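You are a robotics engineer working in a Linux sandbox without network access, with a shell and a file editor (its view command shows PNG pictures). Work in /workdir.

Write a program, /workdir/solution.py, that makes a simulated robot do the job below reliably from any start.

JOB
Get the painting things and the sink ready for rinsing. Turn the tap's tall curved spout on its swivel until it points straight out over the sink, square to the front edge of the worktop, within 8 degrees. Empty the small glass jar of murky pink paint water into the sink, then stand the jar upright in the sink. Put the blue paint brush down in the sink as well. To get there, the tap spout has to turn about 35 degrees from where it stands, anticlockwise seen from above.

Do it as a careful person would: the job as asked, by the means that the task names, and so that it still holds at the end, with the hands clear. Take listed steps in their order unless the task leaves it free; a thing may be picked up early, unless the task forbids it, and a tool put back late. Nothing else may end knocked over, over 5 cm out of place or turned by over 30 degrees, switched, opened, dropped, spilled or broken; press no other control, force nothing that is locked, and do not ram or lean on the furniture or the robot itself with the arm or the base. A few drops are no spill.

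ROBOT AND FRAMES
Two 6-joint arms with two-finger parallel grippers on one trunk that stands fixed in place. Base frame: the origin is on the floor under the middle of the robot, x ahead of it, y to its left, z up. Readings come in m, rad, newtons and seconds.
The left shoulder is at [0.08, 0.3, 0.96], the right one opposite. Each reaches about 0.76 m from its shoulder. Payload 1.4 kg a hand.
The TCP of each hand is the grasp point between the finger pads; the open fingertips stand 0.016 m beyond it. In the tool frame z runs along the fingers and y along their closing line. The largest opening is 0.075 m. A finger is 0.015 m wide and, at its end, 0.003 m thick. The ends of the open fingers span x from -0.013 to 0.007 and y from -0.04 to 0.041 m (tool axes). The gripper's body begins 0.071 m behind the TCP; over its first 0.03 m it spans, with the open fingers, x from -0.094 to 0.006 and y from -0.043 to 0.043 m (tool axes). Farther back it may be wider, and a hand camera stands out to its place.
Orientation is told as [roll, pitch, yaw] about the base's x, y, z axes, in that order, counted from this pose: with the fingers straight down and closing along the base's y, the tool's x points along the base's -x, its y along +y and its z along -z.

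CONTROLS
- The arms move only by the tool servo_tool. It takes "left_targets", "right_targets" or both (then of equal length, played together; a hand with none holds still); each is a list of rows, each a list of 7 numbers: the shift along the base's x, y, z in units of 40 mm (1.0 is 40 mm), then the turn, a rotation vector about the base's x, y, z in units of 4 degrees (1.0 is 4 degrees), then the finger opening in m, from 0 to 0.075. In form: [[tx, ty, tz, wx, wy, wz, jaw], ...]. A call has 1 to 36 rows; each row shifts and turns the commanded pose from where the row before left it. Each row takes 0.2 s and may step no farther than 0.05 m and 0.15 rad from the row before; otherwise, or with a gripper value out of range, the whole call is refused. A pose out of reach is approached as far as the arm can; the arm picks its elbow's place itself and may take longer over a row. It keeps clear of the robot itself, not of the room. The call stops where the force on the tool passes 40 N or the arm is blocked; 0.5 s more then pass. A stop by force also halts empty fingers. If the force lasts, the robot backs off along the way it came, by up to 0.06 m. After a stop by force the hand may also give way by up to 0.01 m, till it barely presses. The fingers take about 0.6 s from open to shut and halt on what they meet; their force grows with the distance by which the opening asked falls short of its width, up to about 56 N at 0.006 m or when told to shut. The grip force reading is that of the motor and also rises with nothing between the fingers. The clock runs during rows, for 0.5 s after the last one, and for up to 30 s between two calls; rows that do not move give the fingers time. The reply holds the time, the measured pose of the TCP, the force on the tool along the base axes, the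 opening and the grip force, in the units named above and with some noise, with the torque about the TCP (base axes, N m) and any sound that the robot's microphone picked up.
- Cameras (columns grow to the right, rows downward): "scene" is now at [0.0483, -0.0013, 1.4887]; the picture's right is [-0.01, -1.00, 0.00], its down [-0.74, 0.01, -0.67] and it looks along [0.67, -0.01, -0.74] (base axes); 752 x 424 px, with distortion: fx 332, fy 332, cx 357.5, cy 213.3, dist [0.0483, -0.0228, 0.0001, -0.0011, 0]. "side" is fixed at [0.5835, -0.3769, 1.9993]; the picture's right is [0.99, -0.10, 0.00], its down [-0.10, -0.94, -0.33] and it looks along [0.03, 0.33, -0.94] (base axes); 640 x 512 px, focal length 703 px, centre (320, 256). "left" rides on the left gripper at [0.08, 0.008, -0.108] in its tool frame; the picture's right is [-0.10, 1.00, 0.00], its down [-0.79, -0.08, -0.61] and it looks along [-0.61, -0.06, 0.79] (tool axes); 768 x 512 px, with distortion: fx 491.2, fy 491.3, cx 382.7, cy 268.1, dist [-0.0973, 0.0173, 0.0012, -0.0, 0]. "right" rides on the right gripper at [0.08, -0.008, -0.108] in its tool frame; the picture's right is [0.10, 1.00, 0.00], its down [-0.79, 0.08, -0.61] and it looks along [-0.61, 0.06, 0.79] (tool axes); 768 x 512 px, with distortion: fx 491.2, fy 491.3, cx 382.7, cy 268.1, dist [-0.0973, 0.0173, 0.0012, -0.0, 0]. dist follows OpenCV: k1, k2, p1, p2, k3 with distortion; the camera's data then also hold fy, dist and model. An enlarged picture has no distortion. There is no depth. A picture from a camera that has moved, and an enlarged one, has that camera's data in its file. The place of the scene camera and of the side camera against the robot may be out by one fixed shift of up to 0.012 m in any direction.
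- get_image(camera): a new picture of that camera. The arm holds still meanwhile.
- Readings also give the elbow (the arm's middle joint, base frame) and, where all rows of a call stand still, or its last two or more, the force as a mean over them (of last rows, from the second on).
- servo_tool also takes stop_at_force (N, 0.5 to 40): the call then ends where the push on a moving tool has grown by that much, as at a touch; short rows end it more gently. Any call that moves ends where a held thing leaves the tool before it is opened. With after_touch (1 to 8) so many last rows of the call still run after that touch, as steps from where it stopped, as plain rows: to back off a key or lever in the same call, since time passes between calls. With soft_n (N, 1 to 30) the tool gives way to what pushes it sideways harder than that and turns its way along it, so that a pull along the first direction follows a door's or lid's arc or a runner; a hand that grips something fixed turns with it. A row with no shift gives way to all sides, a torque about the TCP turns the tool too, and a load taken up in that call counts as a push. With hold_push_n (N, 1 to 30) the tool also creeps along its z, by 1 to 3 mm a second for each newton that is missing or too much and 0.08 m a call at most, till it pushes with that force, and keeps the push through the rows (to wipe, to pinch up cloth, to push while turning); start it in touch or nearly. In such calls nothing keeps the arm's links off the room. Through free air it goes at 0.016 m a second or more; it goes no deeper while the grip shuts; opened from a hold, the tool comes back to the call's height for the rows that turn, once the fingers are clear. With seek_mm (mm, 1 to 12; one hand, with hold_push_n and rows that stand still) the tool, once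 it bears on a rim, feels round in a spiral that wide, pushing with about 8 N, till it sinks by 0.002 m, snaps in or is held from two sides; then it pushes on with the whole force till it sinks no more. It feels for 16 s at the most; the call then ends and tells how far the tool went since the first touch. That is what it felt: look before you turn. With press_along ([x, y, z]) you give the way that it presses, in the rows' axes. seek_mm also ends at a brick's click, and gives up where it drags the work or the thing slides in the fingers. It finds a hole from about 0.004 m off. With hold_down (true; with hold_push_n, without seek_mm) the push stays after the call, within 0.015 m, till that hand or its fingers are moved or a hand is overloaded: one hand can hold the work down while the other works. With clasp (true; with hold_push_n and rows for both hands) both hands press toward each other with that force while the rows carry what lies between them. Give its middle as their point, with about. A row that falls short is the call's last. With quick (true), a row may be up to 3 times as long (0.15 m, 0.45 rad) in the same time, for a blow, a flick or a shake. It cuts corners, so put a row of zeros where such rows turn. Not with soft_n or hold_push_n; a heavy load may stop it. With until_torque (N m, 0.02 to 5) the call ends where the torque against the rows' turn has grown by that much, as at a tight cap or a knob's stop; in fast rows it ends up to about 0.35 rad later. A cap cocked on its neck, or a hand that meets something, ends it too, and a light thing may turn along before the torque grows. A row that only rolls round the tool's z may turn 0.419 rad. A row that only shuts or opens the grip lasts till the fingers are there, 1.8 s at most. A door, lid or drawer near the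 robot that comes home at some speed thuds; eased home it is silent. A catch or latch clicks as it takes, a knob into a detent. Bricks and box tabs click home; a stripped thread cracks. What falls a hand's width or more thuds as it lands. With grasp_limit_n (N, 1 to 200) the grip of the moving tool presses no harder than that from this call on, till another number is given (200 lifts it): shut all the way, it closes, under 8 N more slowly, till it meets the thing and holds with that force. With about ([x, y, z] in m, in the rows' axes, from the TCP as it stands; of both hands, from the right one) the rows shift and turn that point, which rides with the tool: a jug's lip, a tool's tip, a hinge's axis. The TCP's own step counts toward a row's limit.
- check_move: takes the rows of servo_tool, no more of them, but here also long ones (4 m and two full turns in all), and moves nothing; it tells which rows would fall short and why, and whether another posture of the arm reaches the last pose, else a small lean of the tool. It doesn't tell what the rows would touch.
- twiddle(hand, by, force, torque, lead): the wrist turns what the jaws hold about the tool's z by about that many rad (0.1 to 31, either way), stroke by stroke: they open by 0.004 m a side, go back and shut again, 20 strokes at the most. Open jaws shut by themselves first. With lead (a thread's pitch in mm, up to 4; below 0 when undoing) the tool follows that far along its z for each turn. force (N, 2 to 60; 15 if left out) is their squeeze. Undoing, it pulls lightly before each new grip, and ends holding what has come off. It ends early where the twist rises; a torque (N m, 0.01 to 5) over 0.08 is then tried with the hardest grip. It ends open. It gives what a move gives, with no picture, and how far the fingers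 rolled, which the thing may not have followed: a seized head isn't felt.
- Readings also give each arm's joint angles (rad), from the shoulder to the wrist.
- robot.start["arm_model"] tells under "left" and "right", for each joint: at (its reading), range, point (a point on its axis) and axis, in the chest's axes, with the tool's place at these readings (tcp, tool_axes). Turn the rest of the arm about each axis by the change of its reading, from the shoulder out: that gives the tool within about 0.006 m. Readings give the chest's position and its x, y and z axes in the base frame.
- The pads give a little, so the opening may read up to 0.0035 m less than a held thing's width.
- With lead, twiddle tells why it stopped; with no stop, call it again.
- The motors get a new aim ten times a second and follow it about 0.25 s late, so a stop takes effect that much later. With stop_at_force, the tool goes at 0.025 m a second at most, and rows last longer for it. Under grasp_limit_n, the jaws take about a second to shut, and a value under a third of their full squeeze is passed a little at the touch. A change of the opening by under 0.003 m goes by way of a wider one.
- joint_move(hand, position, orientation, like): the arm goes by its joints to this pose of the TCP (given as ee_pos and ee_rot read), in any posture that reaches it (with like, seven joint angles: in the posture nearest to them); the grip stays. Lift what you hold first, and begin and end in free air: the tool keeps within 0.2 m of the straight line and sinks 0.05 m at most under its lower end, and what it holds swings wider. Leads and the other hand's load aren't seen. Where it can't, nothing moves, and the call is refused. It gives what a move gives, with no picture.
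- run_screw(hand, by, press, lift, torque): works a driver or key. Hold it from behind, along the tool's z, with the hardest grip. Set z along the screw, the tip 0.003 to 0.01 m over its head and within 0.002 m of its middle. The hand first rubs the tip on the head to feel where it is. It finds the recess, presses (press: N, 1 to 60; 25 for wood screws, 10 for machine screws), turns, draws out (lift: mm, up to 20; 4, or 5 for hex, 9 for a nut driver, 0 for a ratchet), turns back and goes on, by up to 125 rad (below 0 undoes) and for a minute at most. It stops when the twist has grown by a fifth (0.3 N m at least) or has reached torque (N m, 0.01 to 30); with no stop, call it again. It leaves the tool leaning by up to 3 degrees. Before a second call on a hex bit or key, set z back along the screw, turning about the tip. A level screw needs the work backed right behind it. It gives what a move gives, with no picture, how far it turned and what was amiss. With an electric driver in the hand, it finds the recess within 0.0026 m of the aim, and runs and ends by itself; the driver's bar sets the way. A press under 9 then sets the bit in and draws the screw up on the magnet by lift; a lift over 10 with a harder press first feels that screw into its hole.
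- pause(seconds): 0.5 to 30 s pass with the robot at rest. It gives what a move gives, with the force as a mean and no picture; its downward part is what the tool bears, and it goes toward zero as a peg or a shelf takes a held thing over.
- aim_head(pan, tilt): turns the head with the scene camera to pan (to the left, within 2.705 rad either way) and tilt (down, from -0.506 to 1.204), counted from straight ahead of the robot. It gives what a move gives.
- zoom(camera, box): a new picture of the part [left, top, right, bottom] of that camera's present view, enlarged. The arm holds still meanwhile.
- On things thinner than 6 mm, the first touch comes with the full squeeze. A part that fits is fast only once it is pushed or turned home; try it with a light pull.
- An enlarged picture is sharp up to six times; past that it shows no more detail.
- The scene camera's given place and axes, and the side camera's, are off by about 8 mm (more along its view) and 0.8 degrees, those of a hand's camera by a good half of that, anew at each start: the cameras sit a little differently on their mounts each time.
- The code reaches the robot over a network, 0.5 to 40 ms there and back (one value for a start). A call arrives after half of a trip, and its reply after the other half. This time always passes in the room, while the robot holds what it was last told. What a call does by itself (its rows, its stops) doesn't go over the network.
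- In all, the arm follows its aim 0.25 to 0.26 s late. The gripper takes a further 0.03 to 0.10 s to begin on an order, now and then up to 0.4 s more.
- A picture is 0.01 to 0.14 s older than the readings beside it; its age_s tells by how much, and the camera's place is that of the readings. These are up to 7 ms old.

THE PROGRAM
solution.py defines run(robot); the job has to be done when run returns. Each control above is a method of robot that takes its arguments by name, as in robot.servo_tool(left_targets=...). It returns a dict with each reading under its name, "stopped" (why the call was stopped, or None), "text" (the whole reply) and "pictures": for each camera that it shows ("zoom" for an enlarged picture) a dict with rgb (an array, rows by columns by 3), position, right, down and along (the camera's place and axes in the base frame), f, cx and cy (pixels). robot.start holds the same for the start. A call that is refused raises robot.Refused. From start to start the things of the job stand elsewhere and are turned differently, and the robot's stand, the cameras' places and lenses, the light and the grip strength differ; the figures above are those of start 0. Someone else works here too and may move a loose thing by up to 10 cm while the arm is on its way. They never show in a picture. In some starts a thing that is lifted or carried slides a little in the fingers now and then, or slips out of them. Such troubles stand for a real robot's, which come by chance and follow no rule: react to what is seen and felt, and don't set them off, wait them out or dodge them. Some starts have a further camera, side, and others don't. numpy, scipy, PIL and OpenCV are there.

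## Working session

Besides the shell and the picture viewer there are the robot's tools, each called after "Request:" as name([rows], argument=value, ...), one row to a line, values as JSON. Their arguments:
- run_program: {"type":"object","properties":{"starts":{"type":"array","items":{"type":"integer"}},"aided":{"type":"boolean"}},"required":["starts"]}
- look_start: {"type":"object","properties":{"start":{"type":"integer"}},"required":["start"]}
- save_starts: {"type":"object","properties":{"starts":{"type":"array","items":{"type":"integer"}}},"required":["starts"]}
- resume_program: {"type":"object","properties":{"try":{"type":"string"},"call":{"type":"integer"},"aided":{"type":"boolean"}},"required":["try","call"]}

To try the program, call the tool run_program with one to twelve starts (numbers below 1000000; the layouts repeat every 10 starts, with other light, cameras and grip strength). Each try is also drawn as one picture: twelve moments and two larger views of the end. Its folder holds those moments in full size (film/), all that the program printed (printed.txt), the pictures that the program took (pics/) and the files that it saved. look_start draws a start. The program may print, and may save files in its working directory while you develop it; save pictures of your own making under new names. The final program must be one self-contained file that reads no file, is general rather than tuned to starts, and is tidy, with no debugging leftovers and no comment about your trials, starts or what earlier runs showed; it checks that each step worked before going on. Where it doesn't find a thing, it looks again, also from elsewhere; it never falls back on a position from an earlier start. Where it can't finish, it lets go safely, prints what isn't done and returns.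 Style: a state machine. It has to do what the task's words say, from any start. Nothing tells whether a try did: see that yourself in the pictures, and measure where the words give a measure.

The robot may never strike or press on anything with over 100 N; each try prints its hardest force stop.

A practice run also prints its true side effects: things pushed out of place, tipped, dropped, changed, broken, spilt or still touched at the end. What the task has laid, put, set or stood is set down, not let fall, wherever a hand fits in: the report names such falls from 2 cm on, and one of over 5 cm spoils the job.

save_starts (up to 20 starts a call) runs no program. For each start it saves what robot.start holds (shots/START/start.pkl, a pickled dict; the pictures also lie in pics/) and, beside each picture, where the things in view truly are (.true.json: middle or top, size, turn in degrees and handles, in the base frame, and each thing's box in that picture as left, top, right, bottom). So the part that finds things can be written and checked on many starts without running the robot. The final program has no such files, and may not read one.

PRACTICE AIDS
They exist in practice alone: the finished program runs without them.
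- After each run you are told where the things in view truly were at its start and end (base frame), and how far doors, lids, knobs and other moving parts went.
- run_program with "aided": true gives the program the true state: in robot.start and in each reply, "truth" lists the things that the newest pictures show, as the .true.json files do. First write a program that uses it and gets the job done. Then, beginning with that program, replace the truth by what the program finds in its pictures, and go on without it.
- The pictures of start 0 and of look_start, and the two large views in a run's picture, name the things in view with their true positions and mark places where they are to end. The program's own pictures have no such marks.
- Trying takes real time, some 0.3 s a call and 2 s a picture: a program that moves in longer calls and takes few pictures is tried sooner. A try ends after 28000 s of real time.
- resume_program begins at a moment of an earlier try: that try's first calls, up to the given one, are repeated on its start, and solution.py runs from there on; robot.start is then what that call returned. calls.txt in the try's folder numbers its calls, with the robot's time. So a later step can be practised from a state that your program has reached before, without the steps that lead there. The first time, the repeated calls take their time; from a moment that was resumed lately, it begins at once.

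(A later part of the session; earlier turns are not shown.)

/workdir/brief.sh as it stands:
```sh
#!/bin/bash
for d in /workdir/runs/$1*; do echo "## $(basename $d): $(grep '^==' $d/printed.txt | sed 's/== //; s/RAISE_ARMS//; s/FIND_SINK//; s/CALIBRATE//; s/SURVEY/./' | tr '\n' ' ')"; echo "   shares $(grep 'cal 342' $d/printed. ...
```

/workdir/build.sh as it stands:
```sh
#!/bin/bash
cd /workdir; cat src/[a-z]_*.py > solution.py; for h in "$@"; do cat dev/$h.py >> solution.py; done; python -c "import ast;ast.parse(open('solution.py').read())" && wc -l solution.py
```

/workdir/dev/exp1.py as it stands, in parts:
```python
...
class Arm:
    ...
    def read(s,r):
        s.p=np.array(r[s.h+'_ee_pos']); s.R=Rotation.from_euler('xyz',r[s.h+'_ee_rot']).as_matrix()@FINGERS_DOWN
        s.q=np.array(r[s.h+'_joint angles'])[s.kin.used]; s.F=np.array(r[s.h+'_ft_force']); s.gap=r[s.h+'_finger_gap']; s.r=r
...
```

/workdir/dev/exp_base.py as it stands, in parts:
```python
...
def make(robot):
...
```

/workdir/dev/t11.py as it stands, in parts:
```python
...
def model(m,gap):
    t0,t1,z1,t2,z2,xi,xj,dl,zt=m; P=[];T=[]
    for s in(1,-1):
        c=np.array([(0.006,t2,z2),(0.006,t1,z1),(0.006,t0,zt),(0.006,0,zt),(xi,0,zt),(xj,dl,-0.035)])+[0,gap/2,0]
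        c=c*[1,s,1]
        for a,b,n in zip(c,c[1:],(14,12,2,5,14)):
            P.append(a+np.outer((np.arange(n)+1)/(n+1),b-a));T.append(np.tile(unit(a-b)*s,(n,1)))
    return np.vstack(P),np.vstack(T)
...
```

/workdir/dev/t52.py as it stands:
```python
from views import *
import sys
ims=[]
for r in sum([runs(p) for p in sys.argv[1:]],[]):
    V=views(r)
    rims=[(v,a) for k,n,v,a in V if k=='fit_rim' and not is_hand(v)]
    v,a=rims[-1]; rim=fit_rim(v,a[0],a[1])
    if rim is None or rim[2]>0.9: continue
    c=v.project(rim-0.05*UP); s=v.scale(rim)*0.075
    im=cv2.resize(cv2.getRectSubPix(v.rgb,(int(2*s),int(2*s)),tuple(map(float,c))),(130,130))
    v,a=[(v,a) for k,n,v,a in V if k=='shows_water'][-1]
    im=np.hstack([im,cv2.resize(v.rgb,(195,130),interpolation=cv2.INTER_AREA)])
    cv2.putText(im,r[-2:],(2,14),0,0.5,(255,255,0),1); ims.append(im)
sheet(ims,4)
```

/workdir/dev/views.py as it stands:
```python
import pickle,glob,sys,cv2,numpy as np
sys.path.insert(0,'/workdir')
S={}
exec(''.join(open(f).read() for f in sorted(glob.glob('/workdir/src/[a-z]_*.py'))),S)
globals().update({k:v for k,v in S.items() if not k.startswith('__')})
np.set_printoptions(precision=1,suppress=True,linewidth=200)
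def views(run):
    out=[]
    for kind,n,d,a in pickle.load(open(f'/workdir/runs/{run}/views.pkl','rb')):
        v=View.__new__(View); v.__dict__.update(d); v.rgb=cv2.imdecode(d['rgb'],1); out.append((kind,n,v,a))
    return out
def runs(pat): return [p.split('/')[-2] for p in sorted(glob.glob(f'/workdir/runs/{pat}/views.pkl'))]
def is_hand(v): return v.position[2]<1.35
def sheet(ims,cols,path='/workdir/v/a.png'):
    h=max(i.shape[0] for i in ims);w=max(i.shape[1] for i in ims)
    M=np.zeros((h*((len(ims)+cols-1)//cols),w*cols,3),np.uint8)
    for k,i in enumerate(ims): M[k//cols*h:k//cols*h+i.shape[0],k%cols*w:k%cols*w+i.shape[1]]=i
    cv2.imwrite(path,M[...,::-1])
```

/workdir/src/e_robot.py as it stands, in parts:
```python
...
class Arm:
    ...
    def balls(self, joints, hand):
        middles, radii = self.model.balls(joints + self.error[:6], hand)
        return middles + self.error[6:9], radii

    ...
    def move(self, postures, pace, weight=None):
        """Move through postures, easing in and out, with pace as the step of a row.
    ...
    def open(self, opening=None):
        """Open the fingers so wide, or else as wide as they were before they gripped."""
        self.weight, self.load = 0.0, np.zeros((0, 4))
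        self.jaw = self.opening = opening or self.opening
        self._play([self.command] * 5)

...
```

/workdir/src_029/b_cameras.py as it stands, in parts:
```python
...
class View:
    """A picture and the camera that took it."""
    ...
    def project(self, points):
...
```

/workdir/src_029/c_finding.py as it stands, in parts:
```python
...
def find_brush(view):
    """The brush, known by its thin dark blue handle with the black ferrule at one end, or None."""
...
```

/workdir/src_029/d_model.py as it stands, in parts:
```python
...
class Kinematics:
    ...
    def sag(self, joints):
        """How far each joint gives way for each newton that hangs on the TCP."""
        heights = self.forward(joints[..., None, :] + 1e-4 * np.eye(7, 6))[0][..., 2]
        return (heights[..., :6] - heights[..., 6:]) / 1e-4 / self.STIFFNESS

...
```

```bash
cd /workdir && for d in runs/037*; do echo "## $d"; grep -v '^ \|^==' $d/printed.txt | cut -c1-130; done; sed 's/  */ /g; s/\[ /[/g' runs/037_start20170/printed.txt | grep -A4 "stopped in row" | cut -c1-170 | head -60
```

```text
## runs/037_start1
TURN_SPOUT: stopped in row 3 (right hand): the force on the tool changed by as much as was asked; the commanded pose now lies on t
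PICK_JAR: stopped in row 3 (right hand): the force on the tool changed by as much as was asked; the commanded pose now lies on the
EMPTY_JAR: stopped in row 2 (right hand): the force on the tool changed by as much as was asked; the commanded pose now lies on th
STAND_JAR: stopped in row 3 (right hand): the force on the tool changed by as much as was asked; the commanded pose now lies on th
PICK_BRUSH: stopped in row 2 (right hand): the force on the tool changed by as much as was asked; the commanded pose now lies on t
LAY_BRUSH: stopped in row 3 (right hand): the force on the tool changed by as much as was asked; the commanded pose now lies on th
## runs/037_start20170
TURN_SPOUT: stopped in row 2 (right hand): the force on the tool changed by as much as was asked; the commanded pose now lies on t
PICK_JAR: stopped in row 2 (right hand): the force on the tool changed by as much as was asked; the commanded pose now lies on the
EMPTY_JAR: stopped in row 2 (right hand): the force on the tool changed by as much as was asked; the commanded pose now lies on th
STAND_JAR: stopped in row 2 (right hand): the force on the tool changed by as much as was asked; the commanded pose now lies on th
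PICK_BRUSH: stopped in row 2 (right hand): the force on the tool changed by as much as was asked; the commanded pose now lies on t
LAY_BRUSH: stopped in row 1 (right hand): the force on the tool changed by as much as was asked; the commanded pose now lies on th
## runs/037_start4
TURN_SPOUT: stopped in row 1 (left hand): the force on the tool changed by as much as was asked; the commanded pose now lies on th
PICK_JAR: stopped in row 2 (left hand): the force on the tool changed by as much as was asked; the commanded pose now lies on the 
EMPTY_JAR: stopped in row 2 (left hand): the force on the tool changed by as much as was asked; the commanded pose now lies on the
STAND_JAR: stopped in row 2 (left hand): the force on the tool changed by as much as was asked; the commanded pose now lies on the
PICK_BRUSH: stopped in row 3 (left hand): the force on the tool changed by as much as was asked; the commanded pose now lies on th
LAY_BRUSH: stopped in row 2 (left hand): the force on the tool changed by as much as was asked; the commanded pose now lies on the
## runs/037_start9
TURN_SPOUT: stopped in row 1 (right hand): the force on the tool changed by as much as was asked; the commanded pose now lies on t
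PICK_JAR: stopped in row 3 (right hand): the force on the tool changed by as much as was asked; the commanded pose now lies on the
EMPTY_JAR: stopped in row 2 (right hand): the force on the tool changed by as much as was asked; the commanded pose now lies on th
STAND_JAR: stopped in row 3 (right hand): the force on the tool changed by as much as was asked; the commanded pose now lies on th
PICK_BRUSH: stopped in row 2 (right hand): the force on the tool changed by as much as was asked; the commanded pose now lies on t
LAY_BRUSH: stopped in row 1 (right hand): the force on the tool changed by as much as was asked; the commanded pose now lies on th
 #51 t134 r at [44.7 6. 1127.2] miss [-0.5 3.4 -0.9] qlag [-6 0 -1 1 -3 0] ++---+ F [-3 -1 0] gap 22.6 19.1 stopped in row 2 (right hand): the force on the tool changed b
 JM
 #52 t135 r at [44.6 6.2 1127.3] miss [-0. 0.2 0.1] qlag [1 0 0 0 7 -1] ++---+ F [0 0 -1] gap 22.6 18.3 
TURN_SPOUT: stopped in row 2 (right hand): the force on the tool changed by as much as was asked; the commanded pose now lies on the row's line, as far along as the tool 
== RECOVER
 #53 t137 r at [44.7 5.9 1127.3] miss [0. -0.1 0.1] qlag [0 0 0 0 -2 0] ++---+ F [0 0 0] gap 75.1 0.0 
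 #54 t140 r at [32.3 3.1 1213.7] miss [4.9 0.7 -12.1] qlag [0 -17 -8 11 0 0] +--+++ F [0 0 -2] gap 75.1 0.0 
== SURVEY
--
 #62 t161 r at [-492.9 -230.5 1086.4] miss [-221.9 -335.5 32.1] qlag [1335 1004 -707 -33 -253 11] ++---+ F [0 0 0] gap 36.2 0.2 stopped in row 2 (right hand): the force o
 JM
 #63 t162 r at [-492.8 -230.3 1086.4] miss [0.1 0.2 -0. ] qlag [-4 0 0 0 -3 -1] ++---+ F [-1 -1 1] gap 36.2 0.0 
PICK_JAR: stopped in row 2 (right hand): the force on the tool changed by as much as was asked; the commanded pose now lies on the row's line, as far along as the tool go
== RECOVER
 #64 t163 r at [-492.8 -230.3 1086.4] miss [0.1 0.2 -0. ] qlag [-4 0 0 0 -3 -1] ++---+ F [-1 -1 1] gap 36.2 0.0 
 #65 t167 r at [-451.6 -284.1 1158.9] miss [0.2 -0.1 -1.2] qlag [-2 7 -13 11 -5 -8] -+-+-- F [0 2 -3] gap 36.2 0.1 
== SURVEY
--
 #86 t219 r at [-139.1 110.3 1096.1] miss [-195.4 -45.6 -21.3] qlag [-8 309 -8 -994 287 550] -+--++ F [0 2 -2] gap 10.6 56.2 stopped in row 2 (right hand): the force on t
 JM
 #87 t219 r at [-138.1 112.6 1098. ] miss [1. 2.3 1.8] qlag [-1 -1 5 5 3 -1] -+--++ F [10 3 4] gap 10.6 56.5 
EMPTY_JAR: stopped in row 2 (right hand): the force on the tool changed by as much as was asked; the commanded pose now lies on the row's line, as far along as the tool g
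== RECOVER
 #88 t227 r at [-284.7 125.8 1003.8] miss [1.5 0.5 16.6] qlag [3 -11 10 -6 3 -11] +++--- F [5 2 0] gap 10.5 55.9 
 #89 t229 r at [-284.1 126. 989.4] miss [2. 0.7 2.1] qlag [4 -6 13 -5 4 -11] +++--- F [3 2 -1] gap 10.5 56.1 
 #90 t230 r at [-284.8 126.5 988.5] miss [1.3 1.2 1.2] qlag [2 -7 11 -6 4 -12] +++++- F [3 1 3] gap 10.5 56.1 
--
 #118 t314 r at [-57.4 -139.9 896.4] miss [-0. 4.1 78.6] qlag [-2 49 224 -269 18 6] -++-++ F [-8 0 -4] gap 8.9 55.9 stopped in row 2 (right hand): the force on the tool c
 JM
 #119 t315 r at [-56.2 -138.8 896.9] miss [1.2 1.1 0.4] qlag [-1 -2 6 0 0 -4] -++-++ F [-9 -1 -5] gap 8.9 55.9 
STAND_JAR: stopped in row 2 (right hand): the force on the tool changed by as much as was asked; the commanded pose now lies on the row's line, as far along as the tool g
== RECOVER
 #120 t322 r at [-146.4 62.6 1095.7] miss [136.2 -63.8 108.1] qlag [3 -12 7 2 6 -13] +++--- F [9 6 5] gap 8.5 56.2 
 #121 t330 r at [69.1 131.4 1123.6] miss [351.8 5. 136.1] qlag [0 10 -21 -33 12 10] +++--- F [-9 -4 -4] gap 8.4 56.2 
 #122 t338 r at [53.5 80.4 1134.4] miss [336.1 -45.9 146.8] qlag [-2 12 -5 -21 0 12] +++--- F [2 1 0] gap 8.4 56.1 
--
 #165 t464 r at [-274.6 315.1 935.2] miss [2.7 -1.9 7.7] qlag [8 7 34 -29 -3 -7] +++--- F [-7 -7 -3] gap 28.5 0.0 stopped in row 2 (right hand): the force on the tool cha
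 JM
 #166 t465 r at [-274.7 315.1 935.6] miss [-0.1 -0. 0.4] qlag [0 0 0 0 0 -1] +++--- F [0 2 0] gap 28.5 0.1 
PICK_BRUSH: stopped in row 2 (right hand): the force on the tool changed by as much as was asked; the commanded pose now lies on the row's line, as far along as the tool 
== RECOVER
 #167 t466 r at [-274.7 315.1 935.6] miss [-0.1 -0. 0.4] qlag [0 0 0 0 0 -1] +++--- F [0 0 0] gap 28.5 0.1 
 #168 t469 r at [-290.9 300.4 1035.9] miss [1. -0.4 2.9] qlag [2 6 -1 3 2 5] ++-+++ F [-4 -5 -3] gap 28.5 0.0 
== SURVEY
--
 #187 t509 r at [-278. 316.8 967.9] miss [-281.7 237. 140.2] qlag [-553 422 -155 -453 251 248] ++---+ F [1 1 1] gap 7.2 56.0 stopped in row 1 (right hand): the force on t
 JM
 #188 t509 r at [-278.2 317. 967.1] miss [-0.2 0.2 -0.8] qlag [0 -1 0 0 0 0] ++---+ F [3 3 3] gap 7.2 55.5 
LAY_BRUSH: stopped in row 1 (right hand): the force on the tool changed by as much as was asked; the commanded pose now lies on the row's line, as far along as the tool g
== RECOVER
 #189 t512 r at [-275.5 319.5 932.6] miss [1.8 2.6 5.1] qlag [0 3 7 6 1 -1] +++--- F [1 0 1] gap 7.3 55.7 
 #190 t513 r at [-275.5 319.5 932.7] miss [1.8 2.6 5.2] qlag [0 5 3 9 0 -2] +++--- F [2 3 3] gap 7.3 56.2 
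 #191 t515 r at [-275.2 319.8 933. ] miss [0.3 0.2 0.3] qlag [0 -1 3 -1 0 1] +----+ F [0 1 0] gap 7.3 55.7 
```

```bash
cd /workdir && cat > dev/exp_f.py <<'EOF'
def run(robot):
    a = make(robot); a.load = np.ones((1, 4))
    a.weight = 3.4; a.command = a.joints + np.array([0, 9, -1, 14, 16, 0]) / 1e3 + 3.4 * a.model.sag(a.joints); a.goal = a.command - 3.4 * a.model.sag(a.joints)
    q0, q1 = a.goal, np.array([419, 861, 751, 120, 2166, 1329]) / 1e3
    for part in (1.0, 0.0, 1.0, 0.5, 0.7, 0.85, 1.0, 0.5, 0.9, 0.5, 1.0, 0.6, 0.95, 0.6, 1.05, 0.7, 0.85, 1.0):
        print(part)
        try: a.move(q0 + part * (q1 - q0), a.GENTLE)
        except Setback as e:
            print("SETBACK", e)
    print(" " * 2500)
EOF
bash build.sh exp_base exp_f
```

```text
1514 solution.py
```

Request:
resume_program(try="030_start20170", call=71, aided=true)

```text
start 20170: the program ran to its end; ended at 243 s after 19 calls; force stops 0; side effects: rinse jar tipped; rinse jar is still touched; picture: runs/038_start20170/film.png
truly, at the start (base frame, m): tap spout middle [0.848, -0.155, 1.182], turned to -35.0 degrees (shut 0.0, open 60.0); rinse jar middle [0.409, -0.11, 0.958], turned 170.0 degrees; sink bowl middle [0.679, -0.2, 0.752], turned -90.0 degrees; sink bowl inside top [0.677, -0.2, 0.74], turned -90.0 degrees; blue wash brush middle [0.404, 0.121, 0.914], turned -69.0 degrees; mug middle [0.6, 0.391, 0.957], turned -60.0 degrees; cupboard door middle [0.411, 0.528, 0.515], turned to 0.0 degrees (shut 0.0, open 94.0)
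truly, at the end (base frame, m): tap spout middle [0.834, -0.199, 1.182], turned to -0.5 degrees (shut 0.0, open 60.0); rinse jar middle [0.736, -0.079, 1.065], turned 100.0 degrees; sink bowl middle [0.679, -0.2, 0.752], turned -90.0 degrees; sink bowl inside top [0.677, -0.2, 0.74], turned -90.0 degrees; blue wash brush middle [0.404, 0.121, 0.914], turned -69.0 degrees; plug middle [0.906, -0.01, 0.926], turned -90.0 degrees; tap lever middle [0.912, -0.26, 0.982], turned to 0.0 degrees (shut 0.0, open 40.0)
truly, parts that move: tap spout turns from 0 (shut) to 60 (open) degrees: -35 at the start, -35 to -0.5 on the way, -0.5 at the end; cupboard door turns from 0 (shut) to 94 (open) degrees: 0 at the start, 0 to 0 on the way, 0 at the end; tap lever turns from 0 (shut) to 40 (open) degrees: 0 at the start, 0 to 0 on the way, 0 at the end
```

```bash
cd /workdir && cat runs/038*/printed.txt | sed 's/  */ /g' | cut -c1-170
```

```text
1.0
t190.8 J [ 420 836 770 135 2157 1322] lag [ -1 -4 -39 -94 11 20] F [-8. -4. -6.] M [-0.08 0.09 0.07] 
0.0
t196.1 J [ 431 544 786 1107 2031 952] lag [ 1 -38 -11 -29 11 -7] F [ 3. 1. -3.] M [ 0.16 -0.16 -0.04] 
1.0
t201.4 J [ 419 838 760 124 2159 1323] lag [ 0 -6 -29 -83 9 19] F [-2. -1. -2.] M [-0.01 0.09 0.02] 
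0.5
t204.8 J [ 424 719 767 611 2098 1144] lag [ 1 -50 -16 -56 8 0] F [ 5. 2. -4.] M [ 0.08 -0.1 -0.05] 
0.7
t206.9 J [ 421 750 766 434 2113 1215] lag [ 1 -16 -22 -86 19 9] F [-2. -1. -4.] M [0.03 0.06 0.05] 
0.85
t209.3 J [ 421 807 769 352 2128 1261] lag [ 0 -24 -32 -157 22 22] F [2. 0. 0.] M [ 0.06 -0.02 0.03] stopped in row 7 (right hand): the arm was blocked; the comm 
t210.1 J [ 419 804 760 287 2136 1269] lag [ 1 -21 -23 -92 14 14] F [-12. -5. -9.] M [ 0.06 -0.01 0.01] 
1.0
t212.0 J [ 418 852 751 139 2160 1326] lag [ 0 -20 -21 -97 8 16] F [-9. -3. -6.] M [0.02 0.05 0.03] 
0.5
t215.3 J [ 424 710 778 610 2099 1143] lag [ 1 -41 -27 -55 8 1] F [ 1. 0. -4.] M [ 0.1 -0.07 -0.06] 
0.9
t218.2 J [ 419 811 767 224 2147 1286] lag [ 0 -12 -32 -81 9 17] F [-14. -7. -10.] M [ 0.02 -0.03 -0.06] 
0.5
t221.1 J [ 424 710 766 614 2097 1148] lag [ 1 -42 -15 -59 10 -4] F [13. 7. 2.] M [ 0.08 0. -0.01] 
1.0
t224.4 J [ 420 846 747 138 2161 1325] lag [ -1 -13 -16 -96 7 17] F [-6. -2. -4.] M [-0.03 0.12 0.01] 
0.6
t227.4 J [ 424 752 760 521 2115 1183] lag [ 0 -51 -13 -69 4 1] F [-1. -1. -7.] M [ 0.12 -0.09 -0.02] 
0.95
t230.1 J [ 421 833 754 187 2152 1310] lag [ -1 -17 -22 -95 10 12] F [-7. -4. -6.] M [0.02 0.09 0.06] 
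0.6
t232.8 J [ 423 744 772 508 2113 1186] lag [ 1 -43 -24 -57 6 -1] F [9. 4. 0.] M [ 0.07 -0.03 -0.04] 
1.05
t235.9 J [ 419 861 756 80 2166 1341] lag [ -1 -13 -28 -90 8 21] F [-8. -4. -6.] M [-0.03 0.1 0.03] 
0.7
t238.7 J [ 423 788 758 409 2127 1222] lag [ 0 -55 -15 -61 5 1] F [ 8. 4. -2.] M [ 0.1 -0.06 -0.02] 
0.85
t240.6 J [ 421 795 765 275 2140 1269] lag [ 0 -12 -28 -80 10 14] F [-8. -4. -6.] M [-0.02 0.04 0.04] 
1.0
t242.5 J [ 421 844 759 129 2162 1321] lag [ -2 -12 -28 -88 6 21] F [-7. -3. -4.] M [-0.05 0.1 0.07] 
 
```

```bash
cd /workdir && cp -r src src_038 && bash build.sh hooks
```

```text
1545 solution.py
```

Request:
run_program(starts=[512340,623451,734562,845673,956784,167895,278906,389017,490128,501239,612350,723464])

```text
start 512340: the program ran to its end; ended at 319 s after 113 calls; force stops 0; side effects: none; picture: runs/039_start512340/film.png
truly, at the start (base frame, m): tap spout middle [0.848, -0.155, 1.182], turned to -35.0 degrees (shut 0.0, open 60.0); rinse jar middle [0.409, -0.11, 0.958], turned 170.0 degrees; sink bowl middle [0.679, -0.2, 0.752], turned -90.0 degrees; sink bowl inside top [0.677, -0.2, 0.74], turned -90.0 degrees; blue wash brush middle [0.404, 0.121, 0.914], turned -69.0 degrees; mug middle [0.6, 0.391, 0.957], turned -60.0 degrees; cupboard door middle [0.411, 0.528, 0.515], turned to 0.0 degrees (shut 0.0, open 94.0)
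truly, at the end (base frame, m): tap spout middle [0.834, -0.205, 1.182], turned to 3.9 degrees (shut 0.0, open 60.0); rinse jar middle [0.589, -0.345, 0.788], turned 62.0 degrees; sink bowl middle [0.679, -0.2, 0.752], turned -90.0 degrees; sink bowl inside top [0.677, -0.2, 0.74], turned -90.0 degrees; blue wash brush middle [0.694, -0.118, 0.744], turned -120.0 degrees
truly, parts that move: tap spout turns from 0 (shut) to 60 (open) degrees: -35 at the start, -35 to 3.9 on the way, 3.9 at the end; cupboard door turns from 0 (shut) to 94 (open) degrees: 0 at the start, 0 to 0 on the way, 0 at the end; tap lever turns from 0 (shut) to 40 (open) degrees: 0 at the start, 0 to 0 on the way, 0 at the end; right sink cupboard door turns from 0 (shut) to 94 (open) degrees: 0 at the start, 0 to 0 on the way, 0 at the end; left sink cupboard door turns from 0 (shut) to 94 (open) degrees: 0 at the start, 0 to 0 on the way, 0 at the end

start 623451: the program ran to its end; ended at 303 s after 112 calls; force stops 0; side effects: none; picture: runs/039_start623451/film.png
truly, at the start (base frame, m): tap spout middle [0.798, -0.255, 1.182], turned to -35.0 degrees (shut 0.0, open 60.0); rinse jar middle [0.352, -0.273, 0.958], turned -169.0 degrees; sink bowl middle [0.629, -0.3, 0.752], turned -90.0 degrees; sink bowl inside top [0.627, -0.3, 0.74], turned -90.0 degrees; blue wash brush middle [0.451, -0.015, 0.914], turned -3.0 degrees; mug middle [0.55, 0.288, 0.957], turned -60.0 degrees; tap lever middle [0.862, -0.36, 0.982], turned to 0.0 degrees (shut 0.0, open 40.0); plug middle [0.856, -0.11, 0.926], turned -90.0 degrees; water jug middle [0.65, 0.438, 1.015], turned -90.0 degrees
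truly, at the end (base frame, m): tap spout middle [0.784, -0.298, 1.182], turned to -1.3 degrees (shut 0.0, open 60.0); rinse jar middle [0.537, -0.437, 0.788], turned 105.0 degrees; sink bowl middle [0.629, -0.3, 0.752], turned -90.0 degrees; sink bowl inside top [0.627, -0.3, 0.74], turned -90.0 degrees; blue wash brush middle [0.641, -0.214, 0.744], turned 59.0 degrees; mug middle [0.55, 0.288, 0.957], turned -60.0 degrees
truly, parts that move: tap spout turns from 0 (shut) to 60 (open) degrees: -35 at the start, -35.1 to -1.3 on the way, -1.3 at the end; tap lever turns from 0 (shut) to 40 (open) degrees: 0 at the start, 0 to 0 on the way, 0 at the end; right sink cupboard door turns from 0 (shut) to 94 (open) degrees: 0 at the start, 0 to 0 on the way, 0 at the end; left sink cupboard door turns from 0 (shut) to 94 (open) degrees: 0 at the start, 0 to 0 on the way, 0 at the end

start 734562: the program ran to its end; ended at 324 s after 115 calls; force stops 0; side effects: none; picture: runs/039_start734562/film.png
truly, at the start (base frame, m): tap spout middle [0.848, -0.055, 1.182], turned to -35.0 degrees (shut 0.0, open 60.0); rinse jar middle [0.409, -0.279, 0.958], turned -83.0 degrees; sink bowl middle [0.679, -0.1, 0.752], turned -90.0 degrees; sink bowl inside top [0.677, -0.1, 0.74], turned -90.0 degrees; blue wash brush middle [0.413, -0.124, 0.914], turned -79.0 degrees; mug middle [0.6, 0.261, 0.957], turned -60.0 degrees; water jug middle [0.7, 0.411, 1.015], turned -90.0 degrees
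truly, at the end (base frame, m): tap spout middle [0.834, -0.094, 1.182], turned to -4.1 degrees (shut 0.0, open 60.0); rinse jar middle [0.63, -0.233, 0.788], turned -132.0 degrees; sink bowl middle [0.679, -0.1, 0.752], turned -90.0 degrees; sink bowl inside top [0.677, -0.1, 0.74], turned -90.0 degrees; blue wash brush middle [0.641, -0.042, 0.744], turned -90.0 degrees
truly, parts that move: tap spout turns from 0 (shut) to 60 (open) degrees: -35 at the start, -35 to -4.1 on the way, -4.1 at the end; tap lever turns from 0 (shut) to 40 (open) degrees: 0 at the start, 0 to 0 on the way, 0 at the end; left sink cupboard door turns from 0 (shut) to 94 (open) degrees: 0 at the start, 0 to 0 on the way, 0 at the end

start 845673: the program ran to its end; ended at 312 s after 115 calls; force stops 0; side effects: none; picture: runs/039_start845673/film.png
truly, at the start (base frame, m): tap spout middle [0.848, -0.255, 1.182], turned to -35.0 degrees (shut 0.0, open 60.0); rinse jar middle [0.41, -0.103, 0.958], turned 41.0 degrees; sink bowl middle [0.679, -0.3, 0.752], turned -90.0 degrees; sink bowl inside top [0.677, -0.3, 0.74], turned -90.0 degrees; blue wash brush middle [0.551, 0.075, 0.914], turned 57.0 degrees; mug middle [0.6, 0.404, 0.957], turned -60.0 degrees; cupboard door middle [0.411, 0.428, 0.515], turned to 0.0 degrees (shut 0.0, open 94.0)
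truly, at the end (base frame, m): tap spout middle [0.834, -0.299, 1.182], turned to -1.0 degrees (shut 0.0, open 60.0); rinse jar middle [0.608, -0.433, 0.788], turned -23.0 degrees; sink bowl middle [0.679, -0.3, 0.752], turned -90.0 degrees; sink bowl inside top [0.677, -0.3, 0.74], turned -90.0 degrees; blue wash brush middle [0.717, -0.216, 0.744], turned 31.0 degrees
truly, parts that move: tap spout turns from 0 (shut) to 60 (open) degrees: -35 at the start, -35 to -1 on the way, -1 at the end; cupboard door turns from 0 (shut) to 94 (open) degrees: 0 at the start, 0 to 0 on the way, 0 at the end; tap lever turns from 0 (shut) to 40 (open) degrees: 0 at the start, 0 to 0 on the way, 0 at the end; right sink cupboard door turns from 0 (shut) to 94 (open) degrees: 0 at the start, 0 to 0 on the way, 0 at the end; left sink cupboard door turns from 0 (shut) to 94 (open) degrees: 0 at the start, 0 to 0 on the way, 0 at the end

start 956784: the program ran to its end; ended at 325 s after 115 calls; force stops 0; side effects: none; picture: runs/039_start956784/film.png
truly, at the start (base frame, m): tap spout middle [0.848, 0.045, 1.182], turned to -35.0 degrees (shut 0.0, open 60.0); rinse jar middle [0.401, 0.133, 0.958], turned 176.0 degrees; sink bowl middle [0.679, 0.0, 0.752], turned -90.0 degrees; sink bowl inside top [0.677, 0.0, 0.74], turned -90.0 degrees; blue wash brush middle [0.526, 0.372, 0.914], turned 18.0 degrees
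truly, at the end (base frame, m): tap spout middle [0.834, 0.003, 1.182], turned to -2.0 degrees (shut 0.0, open 60.0); rinse jar middle [0.586, 0.005, 0.788], turned 141.0 degrees; sink bowl middle [0.679, 0.0, 0.752], turned -90.0 degrees; sink bowl inside top [0.677, 0.0, 0.74], turned -90.0 degrees; blue wash brush middle [0.713, 0.082, 0.744], turned -30.0 degrees
truly, parts that move: tap spout turns from 0 (shut) to 60 (open) degrees: -35 at the start, -35 to -1.9 on the way, -2 at the end; tap lever turns from 0 (shut) to 40 (open) degrees: 0 at the start, 0 to 0 on the way, 0 at the end; left sink cupboard door turns from 0 (shut) to 94 (open) degrees: 0 at the start, 0 to 0 on the way, 0 at the end

start 167895: the program ran to its end; ended at 441 s after 167 calls; force stops 0; side effects: none; picture: runs/039_start167895/film.png
truly, at the start (base frame, m): tap spout middle [0.848, -0.055, 1.182], turned to -35.0 degrees (shut 0.0, open 60.0); rinse jar middle [0.406, -0.089, 0.958], turned 104.0 degrees; sink bowl middle [0.679, -0.1, 0.752], turned -90.0 degrees; sink bowl inside top [0.677, -0.1, 0.74], turned -90.0 degrees; blue wash brush middle [0.436, 0.225, 0.914], turned 179.0 degrees; mug middle [0.6, 0.519, 0.957], turned -60.0 degrees
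truly, at the end (base frame, m): tap spout middle [0.834, -0.098, 1.182], turned to -1.7 degrees (shut 0.0, open 60.0); rinse jar middle [0.636, -0.239, 0.788], turned 41.0 degrees; sink bowl middle [0.679, -0.1, 0.752], turned -90.0 degrees; sink bowl inside top [0.677, -0.1, 0.74], turned -90.0 degrees; blue wash brush middle [0.643, -0.01, 0.744], turned 90.0 degrees; mug middle [0.6, 0.519, 0.957], turned -60.0 degrees
truly, parts that move: tap spout turns from 0 (shut) to 60 (open) degrees: -35 at the start, -35 to -1.7 on the way, -1.7 at the end; tap lever turns from 0 (shut) to 40 (open) degrees: 0 at the start, 0 to 0 on the way, 0 at the end; left sink cupboard door turns from 0 (shut) to 94 (open) degrees: 0 at the start, 0 to 0 on the way, 0 at the end

start 278906: the program ran to its end; ended at 355 s after 134 calls; force stops 0; side effects: none; picture: runs/039_start278906/film.png
truly, at the start (base frame, m): tap spout middle [0.798, -0.205, 1.182], turned to -35.0 degrees (shut 0.0, open 60.0); rinse jar middle [0.353, -0.218, 0.958], turned 97.0 degrees; sink bowl middle [0.629, -0.25, 0.752], turned -90.0 degrees; sink bowl inside top [0.627, -0.25, 0.74], turned -90.0 degrees; blue wash brush middle [0.371, 0.052, 0.914], turned 108.0 degrees; mug middle [0.55, 0.369, 0.957], turned -60.0 degrees; tap lever middle [0.862, -0.31, 0.982], turned to 0.0 degrees (shut 0.0, open 40.0); water jug middle [0.65, 0.519, 1.015], turned -90.0 degrees; plug middle [0.856, -0.06, 0.926], turned -90.0 degrees
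truly, at the end (base frame, m): tap spout middle [0.784, -0.249, 1.182], turned to -0.4 degrees (shut 0.0, open 60.0); rinse jar middle [0.676, -0.386, 0.788], turned 65.0 degrees; sink bowl middle [0.629, -0.25, 0.752], turned -90.0 degrees; sink bowl inside top [0.627, -0.25, 0.74], turned -90.0 degrees; blue wash brush middle [0.668, -0.162, 0.744], turned 30.0 degrees; mug middle [0.55, 0.369, 0.957], turned -60.0 degrees
truly, parts that move: tap spout turns from 0 (shut) to 60 (open) degrees: -35 at the start, -35 to -0.4 on the way, -0.4 at the end; tap lever turns from 0 (shut) to 40 (open) degrees: 0 at the start, 0 to 0 on the way, 0 at the end

start 389017: the program ran to its end; ended at 340 s after 123 calls; force stops 0; side effects: none; picture: runs/039_start389017/film.png
truly, at the start (base frame, m): tap spout middle [0.848, 0.045, 1.182], turned to -35.0 degrees (shut 0.0, open 60.0); rinse jar middle [0.404, -0.12, 0.958], turned 33.0 degrees; sink bowl middle [0.679, 0.0, 0.752], turned -90.0 degrees; sink bowl inside top [0.677, 0.0, 0.74], turned -90.0 degrees; blue wash brush middle [0.401, 0.04, 0.914], turned -74.0 degrees; mug middle [0.6, 0.41, 0.957], turned -60.0 degrees
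truly, at the end (base frame, m): tap spout middle [0.834, 0.002, 1.182], turned to -1.2 degrees (shut 0.0, open 60.0); rinse jar middle [0.585, -0.031, 0.788], turned 79.0 degrees; sink bowl middle [0.679, 0.0, 0.752], turned -90.0 degrees; sink bowl inside top [0.677, 0.0, 0.74], turned -90.0 degrees; blue wash brush middle [0.721, 0.108, 0.744], turned 30.0 degrees; mug middle [0.6, 0.41, 0.957], turned -60.0 degrees
truly, parts that move: tap spout turns from 0 (shut) to 60 (open) degrees: -35 at the start, -35 to -1.2 on the way, -1.2 at the end; tap lever turns from 0 (shut) to 40 (open) degrees: 0 at the start, 0 to 0 on the way, 0 at the end; bucket handle turns from 93 (shut) to -93 (open) degrees: 93 at the start, 93 to 93 on the way, 93 at the end; left sink cupboard door turns from 0 (shut) to 94 (open) degrees: 0 at the start, 0 to 0 on the way, 0 at the end

start 490128: the program ran to its end; ended at 429 s after 167 calls; force stops 0; side effects: none; picture: runs/039_start490128/film.png
truly, at the start (base frame, m): tap spout middle [0.848, -0.055, 1.182], turned to -35.0 degrees (shut 0.0, open 60.0); rinse jar middle [0.409, -0.195, 0.958], turned 16.0 degrees; sink bowl middle [0.679, -0.1, 0.752], turned -90.0 degrees; sink bowl inside top [0.677, -0.1, 0.74], turned -90.0 degrees; blue wash brush middle [0.43, 0.015, 0.914], turned -90.0 degrees; mug middle [0.6, 0.395, 0.957], turned -60.0 degrees
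truly, at the end (base frame, m): tap spout middle [0.834, -0.094, 1.182], turned to -4.3 degrees (shut 0.0, open 60.0); rinse jar middle [0.592, -0.242, 0.788], turned -47.0 degrees; sink bowl middle [0.679, -0.1, 0.752], turned -90.0 degrees; sink bowl inside top [0.677, -0.1, 0.74], turned -90.0 degrees; blue wash brush middle [0.595, -0.016, 0.744], turned -91.0 degrees; mug middle [0.6, 0.395, 0.957], turned -60.0 degrees
truly, parts that move: tap spout turns from 0 (shut) to 60 (open) degrees: -35 at the start, -35.1 to -4.3 on the way, -4.3 at the end; tap lever turns from 0 (shut) to 40 (open) degrees: 0 at the start, 0 to 0 on the way, 0 at the end; right sink cupboard door turns from 0 (shut) to 94 (open) degrees: 0 at the start, 0 to 0 on the way, 0 at the end; left sink cupboard door turns from 0 (shut) to 94 (open) degrees: 0 at the start, 0 to 0 on the way, 0 at the end

start 501239: the program ran to its end; ended at 335 s after 128 calls; force stops 0; side effects: none; picture: runs/039_start501239/film.png
truly, at the start (base frame, m): tap spout middle [0.798, -0.205, 1.182], turned to -35.0 degrees (shut 0.0, open 60.0); rinse jar middle [0.355, -0.263, 0.958], turned -91.0 degrees; sink bowl middle [0.629, -0.25, 0.752], turned -90.0 degrees; sink bowl inside top [0.627, -0.25, 0.74], turned -90.0 degrees; blue wash brush middle [0.38, -0.117, 0.914], turned -90.0 degrees; mug middle [0.55, 0.262, 0.957], turned -60.0 degrees; tap lever middle [0.862, -0.31, 0.982], turned to 0.0 degrees (shut 0.0, open 40.0); water jug middle [0.65, 0.413, 1.015], turned -90.0 degrees; plug middle [0.856, -0.06, 0.926], turned -90.0 degrees
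truly, at the end (base frame, m): tap spout middle [0.784, -0.25, 1.182], turned to 0.3 degrees (shut 0.0, open 60.0); rinse jar middle [0.647, -0.385, 0.788], turned -142.0 degrees; sink bowl middle [0.629, -0.25, 0.752], turned -90.0 degrees; sink bowl inside top [0.627, -0.25, 0.74], turned -90.0 degrees; blue wash brush middle [0.615, -0.172, 0.744], turned -106.0 degrees; mug middle [0.55, 0.262, 0.957], turned -60.0 degrees
truly, parts that move: tap spout turns from 0 (shut) to 60 (open) degrees: -35 at the start, -35 to 0.3 on the way, 0.3 at the end; tap lever turns from 0 (shut) to 40 (open) degrees: 0 at the start, 0 to 0 on the way, 0 at the end; left sink cupboard door turns from 0 (shut) to 94 (open) degrees: 0 at the start, 0 to 0 on the way, 0 at the end

start 612350: the program ran to its end; ended at 321 s after 117 calls; force stops 0; side effects: none; picture: runs/039_start612350/film.png
truly, at the start (base frame, m): tap spout middle [0.848, -0.155, 1.182], turned to -35.0 degrees (shut 0.0, open 60.0); rinse jar middle [0.409, -0.11, 0.958], turned 170.0 degrees; sink bowl middle [0.679, -0.2, 0.752], turned -90.0 degrees; sink bowl inside top [0.677, -0.2, 0.74], turned -90.0 degrees; blue wash brush middle [0.404, 0.121, 0.914], turned -69.0 degrees; mug middle [0.6, 0.391, 0.957], turned -60.0 degrees; cupboard door middle [0.411, 0.528, 0.515], turned to 0.0 degrees (shut 0.0, open 94.0)
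truly, at the end (base frame, m): tap spout middle [0.834, -0.198, 1.182], turned to -1.7 degrees (shut 0.0, open 60.0); rinse jar middle [0.612, -0.336, 0.788], turned 67.0 degrees; sink bowl middle [0.679, -0.2, 0.752], turned -90.0 degrees; sink bowl inside top [0.677, -0.2, 0.74], turned -90.0 degrees; blue wash brush middle [0.692, -0.119, 0.744], turned -120.0 degrees
truly, parts that move: tap spout turns from 0 (shut) to 60 (open) degrees: -35 at the start, -35 to -1.7 on the way, -1.7 at the end; cupboard door turns from 0 (shut) to 94 (open) degrees: 0 at the start, 0 to 0 on the way, 0 at the end; tap lever turns from 0 (shut) to 40 (open) degrees: 0 at the start, 0 to 0 on the way, 0 at the end; right sink cupboard door turns from 0 (shut) to 94 (open) degrees: 0 at the start, 0 to 0 on the way, 0 at the end; left sink cupboard door turns from 0 (shut) to 94 (open) degrees: 0 at the start, 0 to 0 on the way, 0 at the end

start 723464: the program ran to its end; ended at 330 s after 117 calls; force stops 0; side effects: none; picture: runs/039_start723464/film.png
truly, at the start (base frame, m): tap spout middle [0.848, 0.045, 1.182], turned to -35.0 degrees (shut 0.0, open 60.0); rinse jar middle [0.401, 0.133, 0.958], turned 176.0 degrees; sink bowl middle [0.679, 0.0, 0.752], turned -90.0 degrees; sink bowl inside top [0.677, 0.0, 0.74], turned -90.0 degrees; blue wash brush middle [0.526, 0.372, 0.914], turned 18.0 degrees
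truly, at the end (base frame, m): tap spout middle [0.834, 0.002, 1.182], turned to -1.4 degrees (shut 0.0, open 60.0); rinse jar middle [0.59, 0.003, 0.788], turned 136.0 degrees; sink bowl middle [0.679, 0.0, 0.752], turned -90.0 degrees; sink bowl inside top [0.677, 0.0, 0.74], turned -90.0 degrees; blue wash brush middle [0.715, 0.087, 0.744], turned -31.0 degrees
truly, parts that move: tap spout turns from 0 (shut) to 60 (open) degrees: -35 at the start, -35 to -1.4 on the way, -1.4 at the end; tap lever turns from 0 (shut) to 40 (open) degrees: 0 at the start, 0 to 0 on the way, 0 at the end; left sink cupboard door turns from 0 (shut) to 94 (open) degrees: 0 at the start, 0 to 0 on the way, 0 at the end
```

```bash
cd /workdir && bash brief.sh 039 | grep -v shares; python dev/t52.py '039*'
```

```text
## 039_start167895:   .  .  . TURN_SPOUT . TURN_SPOUT . PICK_JAR EMPTY_JAR STAND_JAR . PICK_BRUSH RECOVER . PICK_BRUSH LAY_BRUSH . PICK_BRUSH LAY_BRUSH . 
PICK_BRUSH: the brush is not where it was
## 039_start278906:   .  .  . TURN_SPOUT . PICK_JAR RECOVER . PICK_JAR EMPTY_JAR STAND_JAR . PICK_BRUSH LAY_BRUSH . 
PICK_JAR: stopped in row 11 (right hand): the held thing left the tool; the commanded pose is now the measured one
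## 039_start389017:   .  .  . TURN_SPOUT . PICK_JAR EMPTY_JAR STAND_JAR . PICK_BRUSH LAY_BRUSH . 
## 039_start490128:   .  .  . TURN_SPOUT . PICK_JAR EMPTY_JAR STAND_JAR . PICK_BRUSH LAY_BRUSH . SEARCH PICK_BRUSH TURN_BRUSH RECOVER . SEARCH 
TURN_BRUSH: no hand can reach the brush
## 039_start501239:   .  .  . TURN_SPOUT . PICK_JAR EMPTY_JAR STAND_JAR . PICK_BRUSH RECOVER . PICK_BRUSH LAY_BRUSH . 
PICK_BRUSH: the brush is not where it was
## 039_start512340:   .  .  . TURN_SPOUT . PICK_JAR EMPTY_JAR STAND_JAR . PICK_BRUSH LAY_BRUSH . 
## 039_start612350:   .  .  . TURN_SPOUT . PICK_JAR EMPTY_JAR STAND_JAR . PICK_BRUSH LAY_BRUSH . 
## 039_start623451:   .  .  . TURN_SPOUT . PICK_JAR EMPTY_JAR STAND_JAR . PICK_BRUSH LAY_BRUSH . 
## 039_start723464:   .  .  . TURN_SPOUT . PICK_JAR EMPTY_JAR STAND_JAR . PICK_BRUSH LAY_BRUSH . 
## 039_start734562:   .  .  . TURN_SPOUT . PICK_JAR EMPTY_JAR STAND_JAR . PICK_BRUSH LAY_BRUSH . 
## 039_start845673:   .  .  . TURN_SPOUT . PICK_JAR EMPTY_JAR STAND_JAR . PICK_BRUSH LAY_BRUSH . 
## 039_start956784:   .  .  . TURN_SPOUT . PICK_JAR EMPTY_JAR STAND_JAR . PICK_BRUSH LAY_BRUSH . 
```

View /workdir/v/a.png

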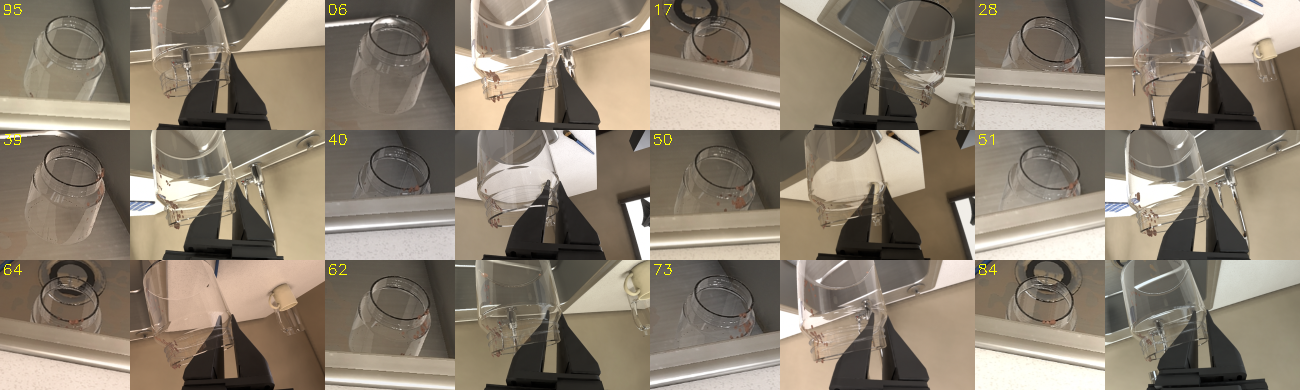

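```bash
cd /workdir && bash show.sh 039_start278906 PICK_JAR SURVEY | cut -c1-190 | sed -n '9,22p'; echo; bash show.sh 039_start490128 LAY_BRUSH ZZZ | grep -v " at \[\|cal 342" | cut -c1-150; grep -n "def find_brush" -B3 -A48 src/c_finding.py
```

```text
 #64 t183 r at [-277.1 69.9 987.9] miss [2. 1.4 1.6] qlag [1 -9 20 0 0 9] +-+-++ F [3 0 3] gap 36.4 0.0 
 #65 t184 r at [-277.1 68.8 988.1] miss [2. 0.4 1.8] qlag [1 -4 16 11 -2 6] --++-- F [3 1 3] gap 36.4 0.1 
 #66 t186 r at [-276.9 68.3 988.2] miss [2.2 -0.2 1.8] qlag [2 3 9 26 -5 5] -+-+-- F [1 2 3] gap 35.7 0.1 
 #67 t188 r at [-279.7 68.6 986.6] miss [-0.6 0.1 0.3] qlag [6 3 7 17 7 0] -+-+-- F [0 0 2] gap 12.4 52.0 
 #68 water True
 #69 t191 r at [-272.1 71.4 1024.2] miss [7. 2.9 7.9] qlag [4 5 2 36 13 -4] ---+-- F [0 0 0] gap 0.0 40.2 stopped in row 11 (right hand): the held thing left the tool; the comm 
 #70 t192 r at [-272.2 71.5 1024.3] miss [-0.1 0.2 0.1] qlag [0 12 17 49 8 -4] ---+-- F [1 0 1] gap 0.0 40.2 
PICK_JAR: stopped in row 11 (right hand): the held thing left the tool; the commanded pose is now the measured one
== RECOVER
 #71 t193 r at [-272.2 71.5 1024.2] miss [-0.1 0.2 -0. ] qlag [0 0 0 0 0 0] ---+-- F [0 1 0] gap 36.2 0.0 
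 #72 t196 r at [-268.7 44.1 1119.1] miss [0.5 -0.1 -1.2] qlag [-1 5 -11 12 -4 -2] -+-+-- F [-2 2 -4] gap 36.2 0.0 
== SURVEY
== PICK_JAR
 choose take the jar right 0.79 -8.63 lean 27 bank 15

== LAY_BRUSH
== SURVEY
 #122 spout -4.0
 #123 rim (([-85.5, -142.6, 835. ]), ([0.4, 0.2, 0. ]), ([94.1]))
 #123 brush None
 #124 brush None
== SEARCH
 #128 brush None
 #129 brush None
 #133 brush None
 #134 brush None
 #136 brush None
 #136 brush None
 #138 brush (([57.6, -591.6, 910. ]), 89)
== PICK_BRUSH
== TURN_BRUSH
TURN_BRUSH: no hand can reach the brush
== RECOVER
== SURVEY
 #146 spout -4.0
 #147 rim (([-85.5, -142.7, 835. ]), ([0. , -0.1, 0. ]), ([95.]))
 #147 brush None
 #148 brush None
== SEARCH
 #152 brush None
 #153 brush None
 #157 brush None
 #158 brush None
 #160 brush None
 #160 brush None
 #162 brush None
 #164 brush (([-84.5, 85.7, 740. ]), -91)
 
140-    return None
141-
142-
143:def find_brush(view):
144-    """The brush, known by its thin dark blue handle with the black ferrule at one end, or None."""
145-    blue, logs = tint(view, 2, 0), view.logs()
146-
147-    def brightness(points, channel):
148-        return np.median(sample(logs[..., channel], view.project(points)))
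149-
150-    for pixels in itertools.chain.from_iterable(blobs(blue > least, 20) for least in (0.2, 0.1, 0.4)):
151-        level = resting_level(view, pixels.mean(0), HANDLE_RADIUS)
152-        if level is None:
153-            continue
154-        points = view.on_level(pixels, level + HANDLE_RADIUS)
155-        centre = points.mean(0)
156-        ways = np.linalg.svd(points - centre, full_matrices=False)[2]
157-        along, across, _ = ways @ (points - centre).T
158-        ends = [(centre + along.max() * ways[0], ways[0]), (centre + along.min() * ways[0], -ways[0])]
159-        beyond = [brightness(end + np.outer([0.008, 0.012, 0.016, 0.02], way), 2) for end, way in ends]
160-        thin = 0.5 < np.ptp(along) / HANDLE_LENGTH < 1.25 and across.std() < 0.006
161-        dark = brightness(points, 0) < brightness(points + times([[-0.012], [0.012]], ways[1]), 0)
162-        alone = np.mean(sample(blue, view.project(centre + 0.07 * ALL_WAYS * [1, 1, 0])) > 0.3) < 0.25
163-        if thin and dark and alone and np.ptp(beyond) > 0.2:
164-            end, way = ends[int(np.argmin(beyond))]
165-            middle = end - (HANDLE_LENGTH - BRUSH_LENGTH / 2) * way
166-            return Brush(np.r_[middle[:2], level], bearing(way))
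167-    return None
168-
169-
170-def fit_brush(view, brush):
171-    """The sideways shift that lays the brush on a dark line in a close view; None if there is no such line."""
172-    along, across = heading(brush.direction + np.array([0, np.pi / 2]))
173-    away = along * np.sign((brush.middle - view.position) @ along)
174-    shifts = times(np.linspace(-0.025, 0.025, 51), across)
175-    line = brush.middle + HANDLE_RADIUS * UP + times(np.linspace(-0.07, 0.05, 13), away)
176-    profiles = sample(view.logs(2.0)[..., 0], view.project(line[view.shows(line), None] + shifts))
177-    dips = np.fmax(np.array([profiles[:, :-20], profiles[:, 20:]]) - profiles[:, 10:-10], 0)
178-    best = ndimage.gaussian_filter1d(np.tanh(dips.min(0) / 0.4).sum(0), 3).argmax()
179-    dark = ndimage.maximum_filter1d(dips.mean(0), 9)[:, best] > 0.25
180-    return shifts[best + 10] if dark.sum() >= max(len(dark) - 1, 3) else None
181-
182-
183-def find_clutter(view, known):
184-    """Posts (x, y, top, radius) round whatever stands on the worktop besides the known balls."""
185-    height, width = view.rgb.shape[:2]
186-    ground = view.on_level(np.mgrid[:height, :width][::-1].reshape(2, -1).T, WORKTOP_Z).reshape(height, width, 3)
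187-    deck = (ground[..., 0] > DECK_FRONT - 0.025) & (np.abs(ground[..., 1]) < DECK_SIDE + 0.025)
188-    hidden = ndimage.binary_dilation(view.covered(known), iterations=12)
189-    edges = (busyness(view, 1.3) > 0.025) & on_worktop(ground, 0.03) & ~deck & ~hidden
190-    x, y = combinations(np.arange(WORKTOP_FRONT, WORKTOP_BACK, 0.01), np.arange(-1, 1, 0.01))
191-    columns = np.column_stack([x, y, 0 * x + WORKTOP_Z])[:, None] + np.outer(np.arange(0, 0.25, 0.02), UP)
```

```bash
cd /workdir && ls dev/t5*.py; cat dev/t52.py | head -30; cat > dev/t60.py <<'EOF'
import sys, pickle; sys.path.insert(0, '/workdir')
exec(''.join(open(f'/workdir/src/{n}.py').read() for n in ('a_geometry', 'b_cameras', 'c_finding')))
def views(path):
    for kind, n, d, a in pickle.load(open(path + '/views.pkl', 'rb')):
        v = View.__new__(View); v.__dict__.update(d); v.rgb = cv2.imdecode(d['rgb'], 1)
        yield kind, n, v, a
if __name__ == '__main__':
    out = []
    for kind, n, v, a in views('/workdir/runs/039_start490128'):
        if kind == 'find_brush' and n in (138, 164):
            b = find_brush(v); im = v.rgb.copy()
            if b:
                for p in v.project(b.balls()[[0, -1], :3]): cv2.circle(im, tuple(int(x) for x in p), 7, (255, 0, 0), 1)
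            out.append(im)
    cv2.imwrite('/workdir/v/a.png', np.hstack(out)[..., ::-1])
EOF
python dev/t60.py
```

```text
dev/t5.py
dev/t50.py
dev/t51.py
dev/t52.py
dev/t53.py
dev/t54.py
dev/t55.py
dev/t56.py
dev/t57.py
dev/t58.py
dev/t59.py
from views import *
import sys
ims=[]
for r in sum([runs(p) for p in sys.argv[1:]],[]):
    V=views(r)
    rims=[(v,a) for k,n,v,a in V if k=='fit_rim' and not is_hand(v)]
    v,a=rims[-1]; rim=fit_rim(v,a[0],a[1])
    if rim is None or rim[2]>0.9: continue
    c=v.project(rim-0.05*UP); s=v.scale(rim)*0.075
    im=cv2.resize(cv2.getRectSubPix(v.rgb,(int(2*s),int(2*s)),tuple(map(float,c))),(130,130))
    v,a=[(v,a) for k,n,v,a in V if k=='shows_water'][-1]
    im=np.hstack([im,cv2.resize(v.rgb,(195,130),interpolation=cv2.INTER_AREA)])
    cv2.putText(im,r[-2:],(2,14),0,0.5,(255,255,0),1); ims.append(im)
sheet(ims,4)
```

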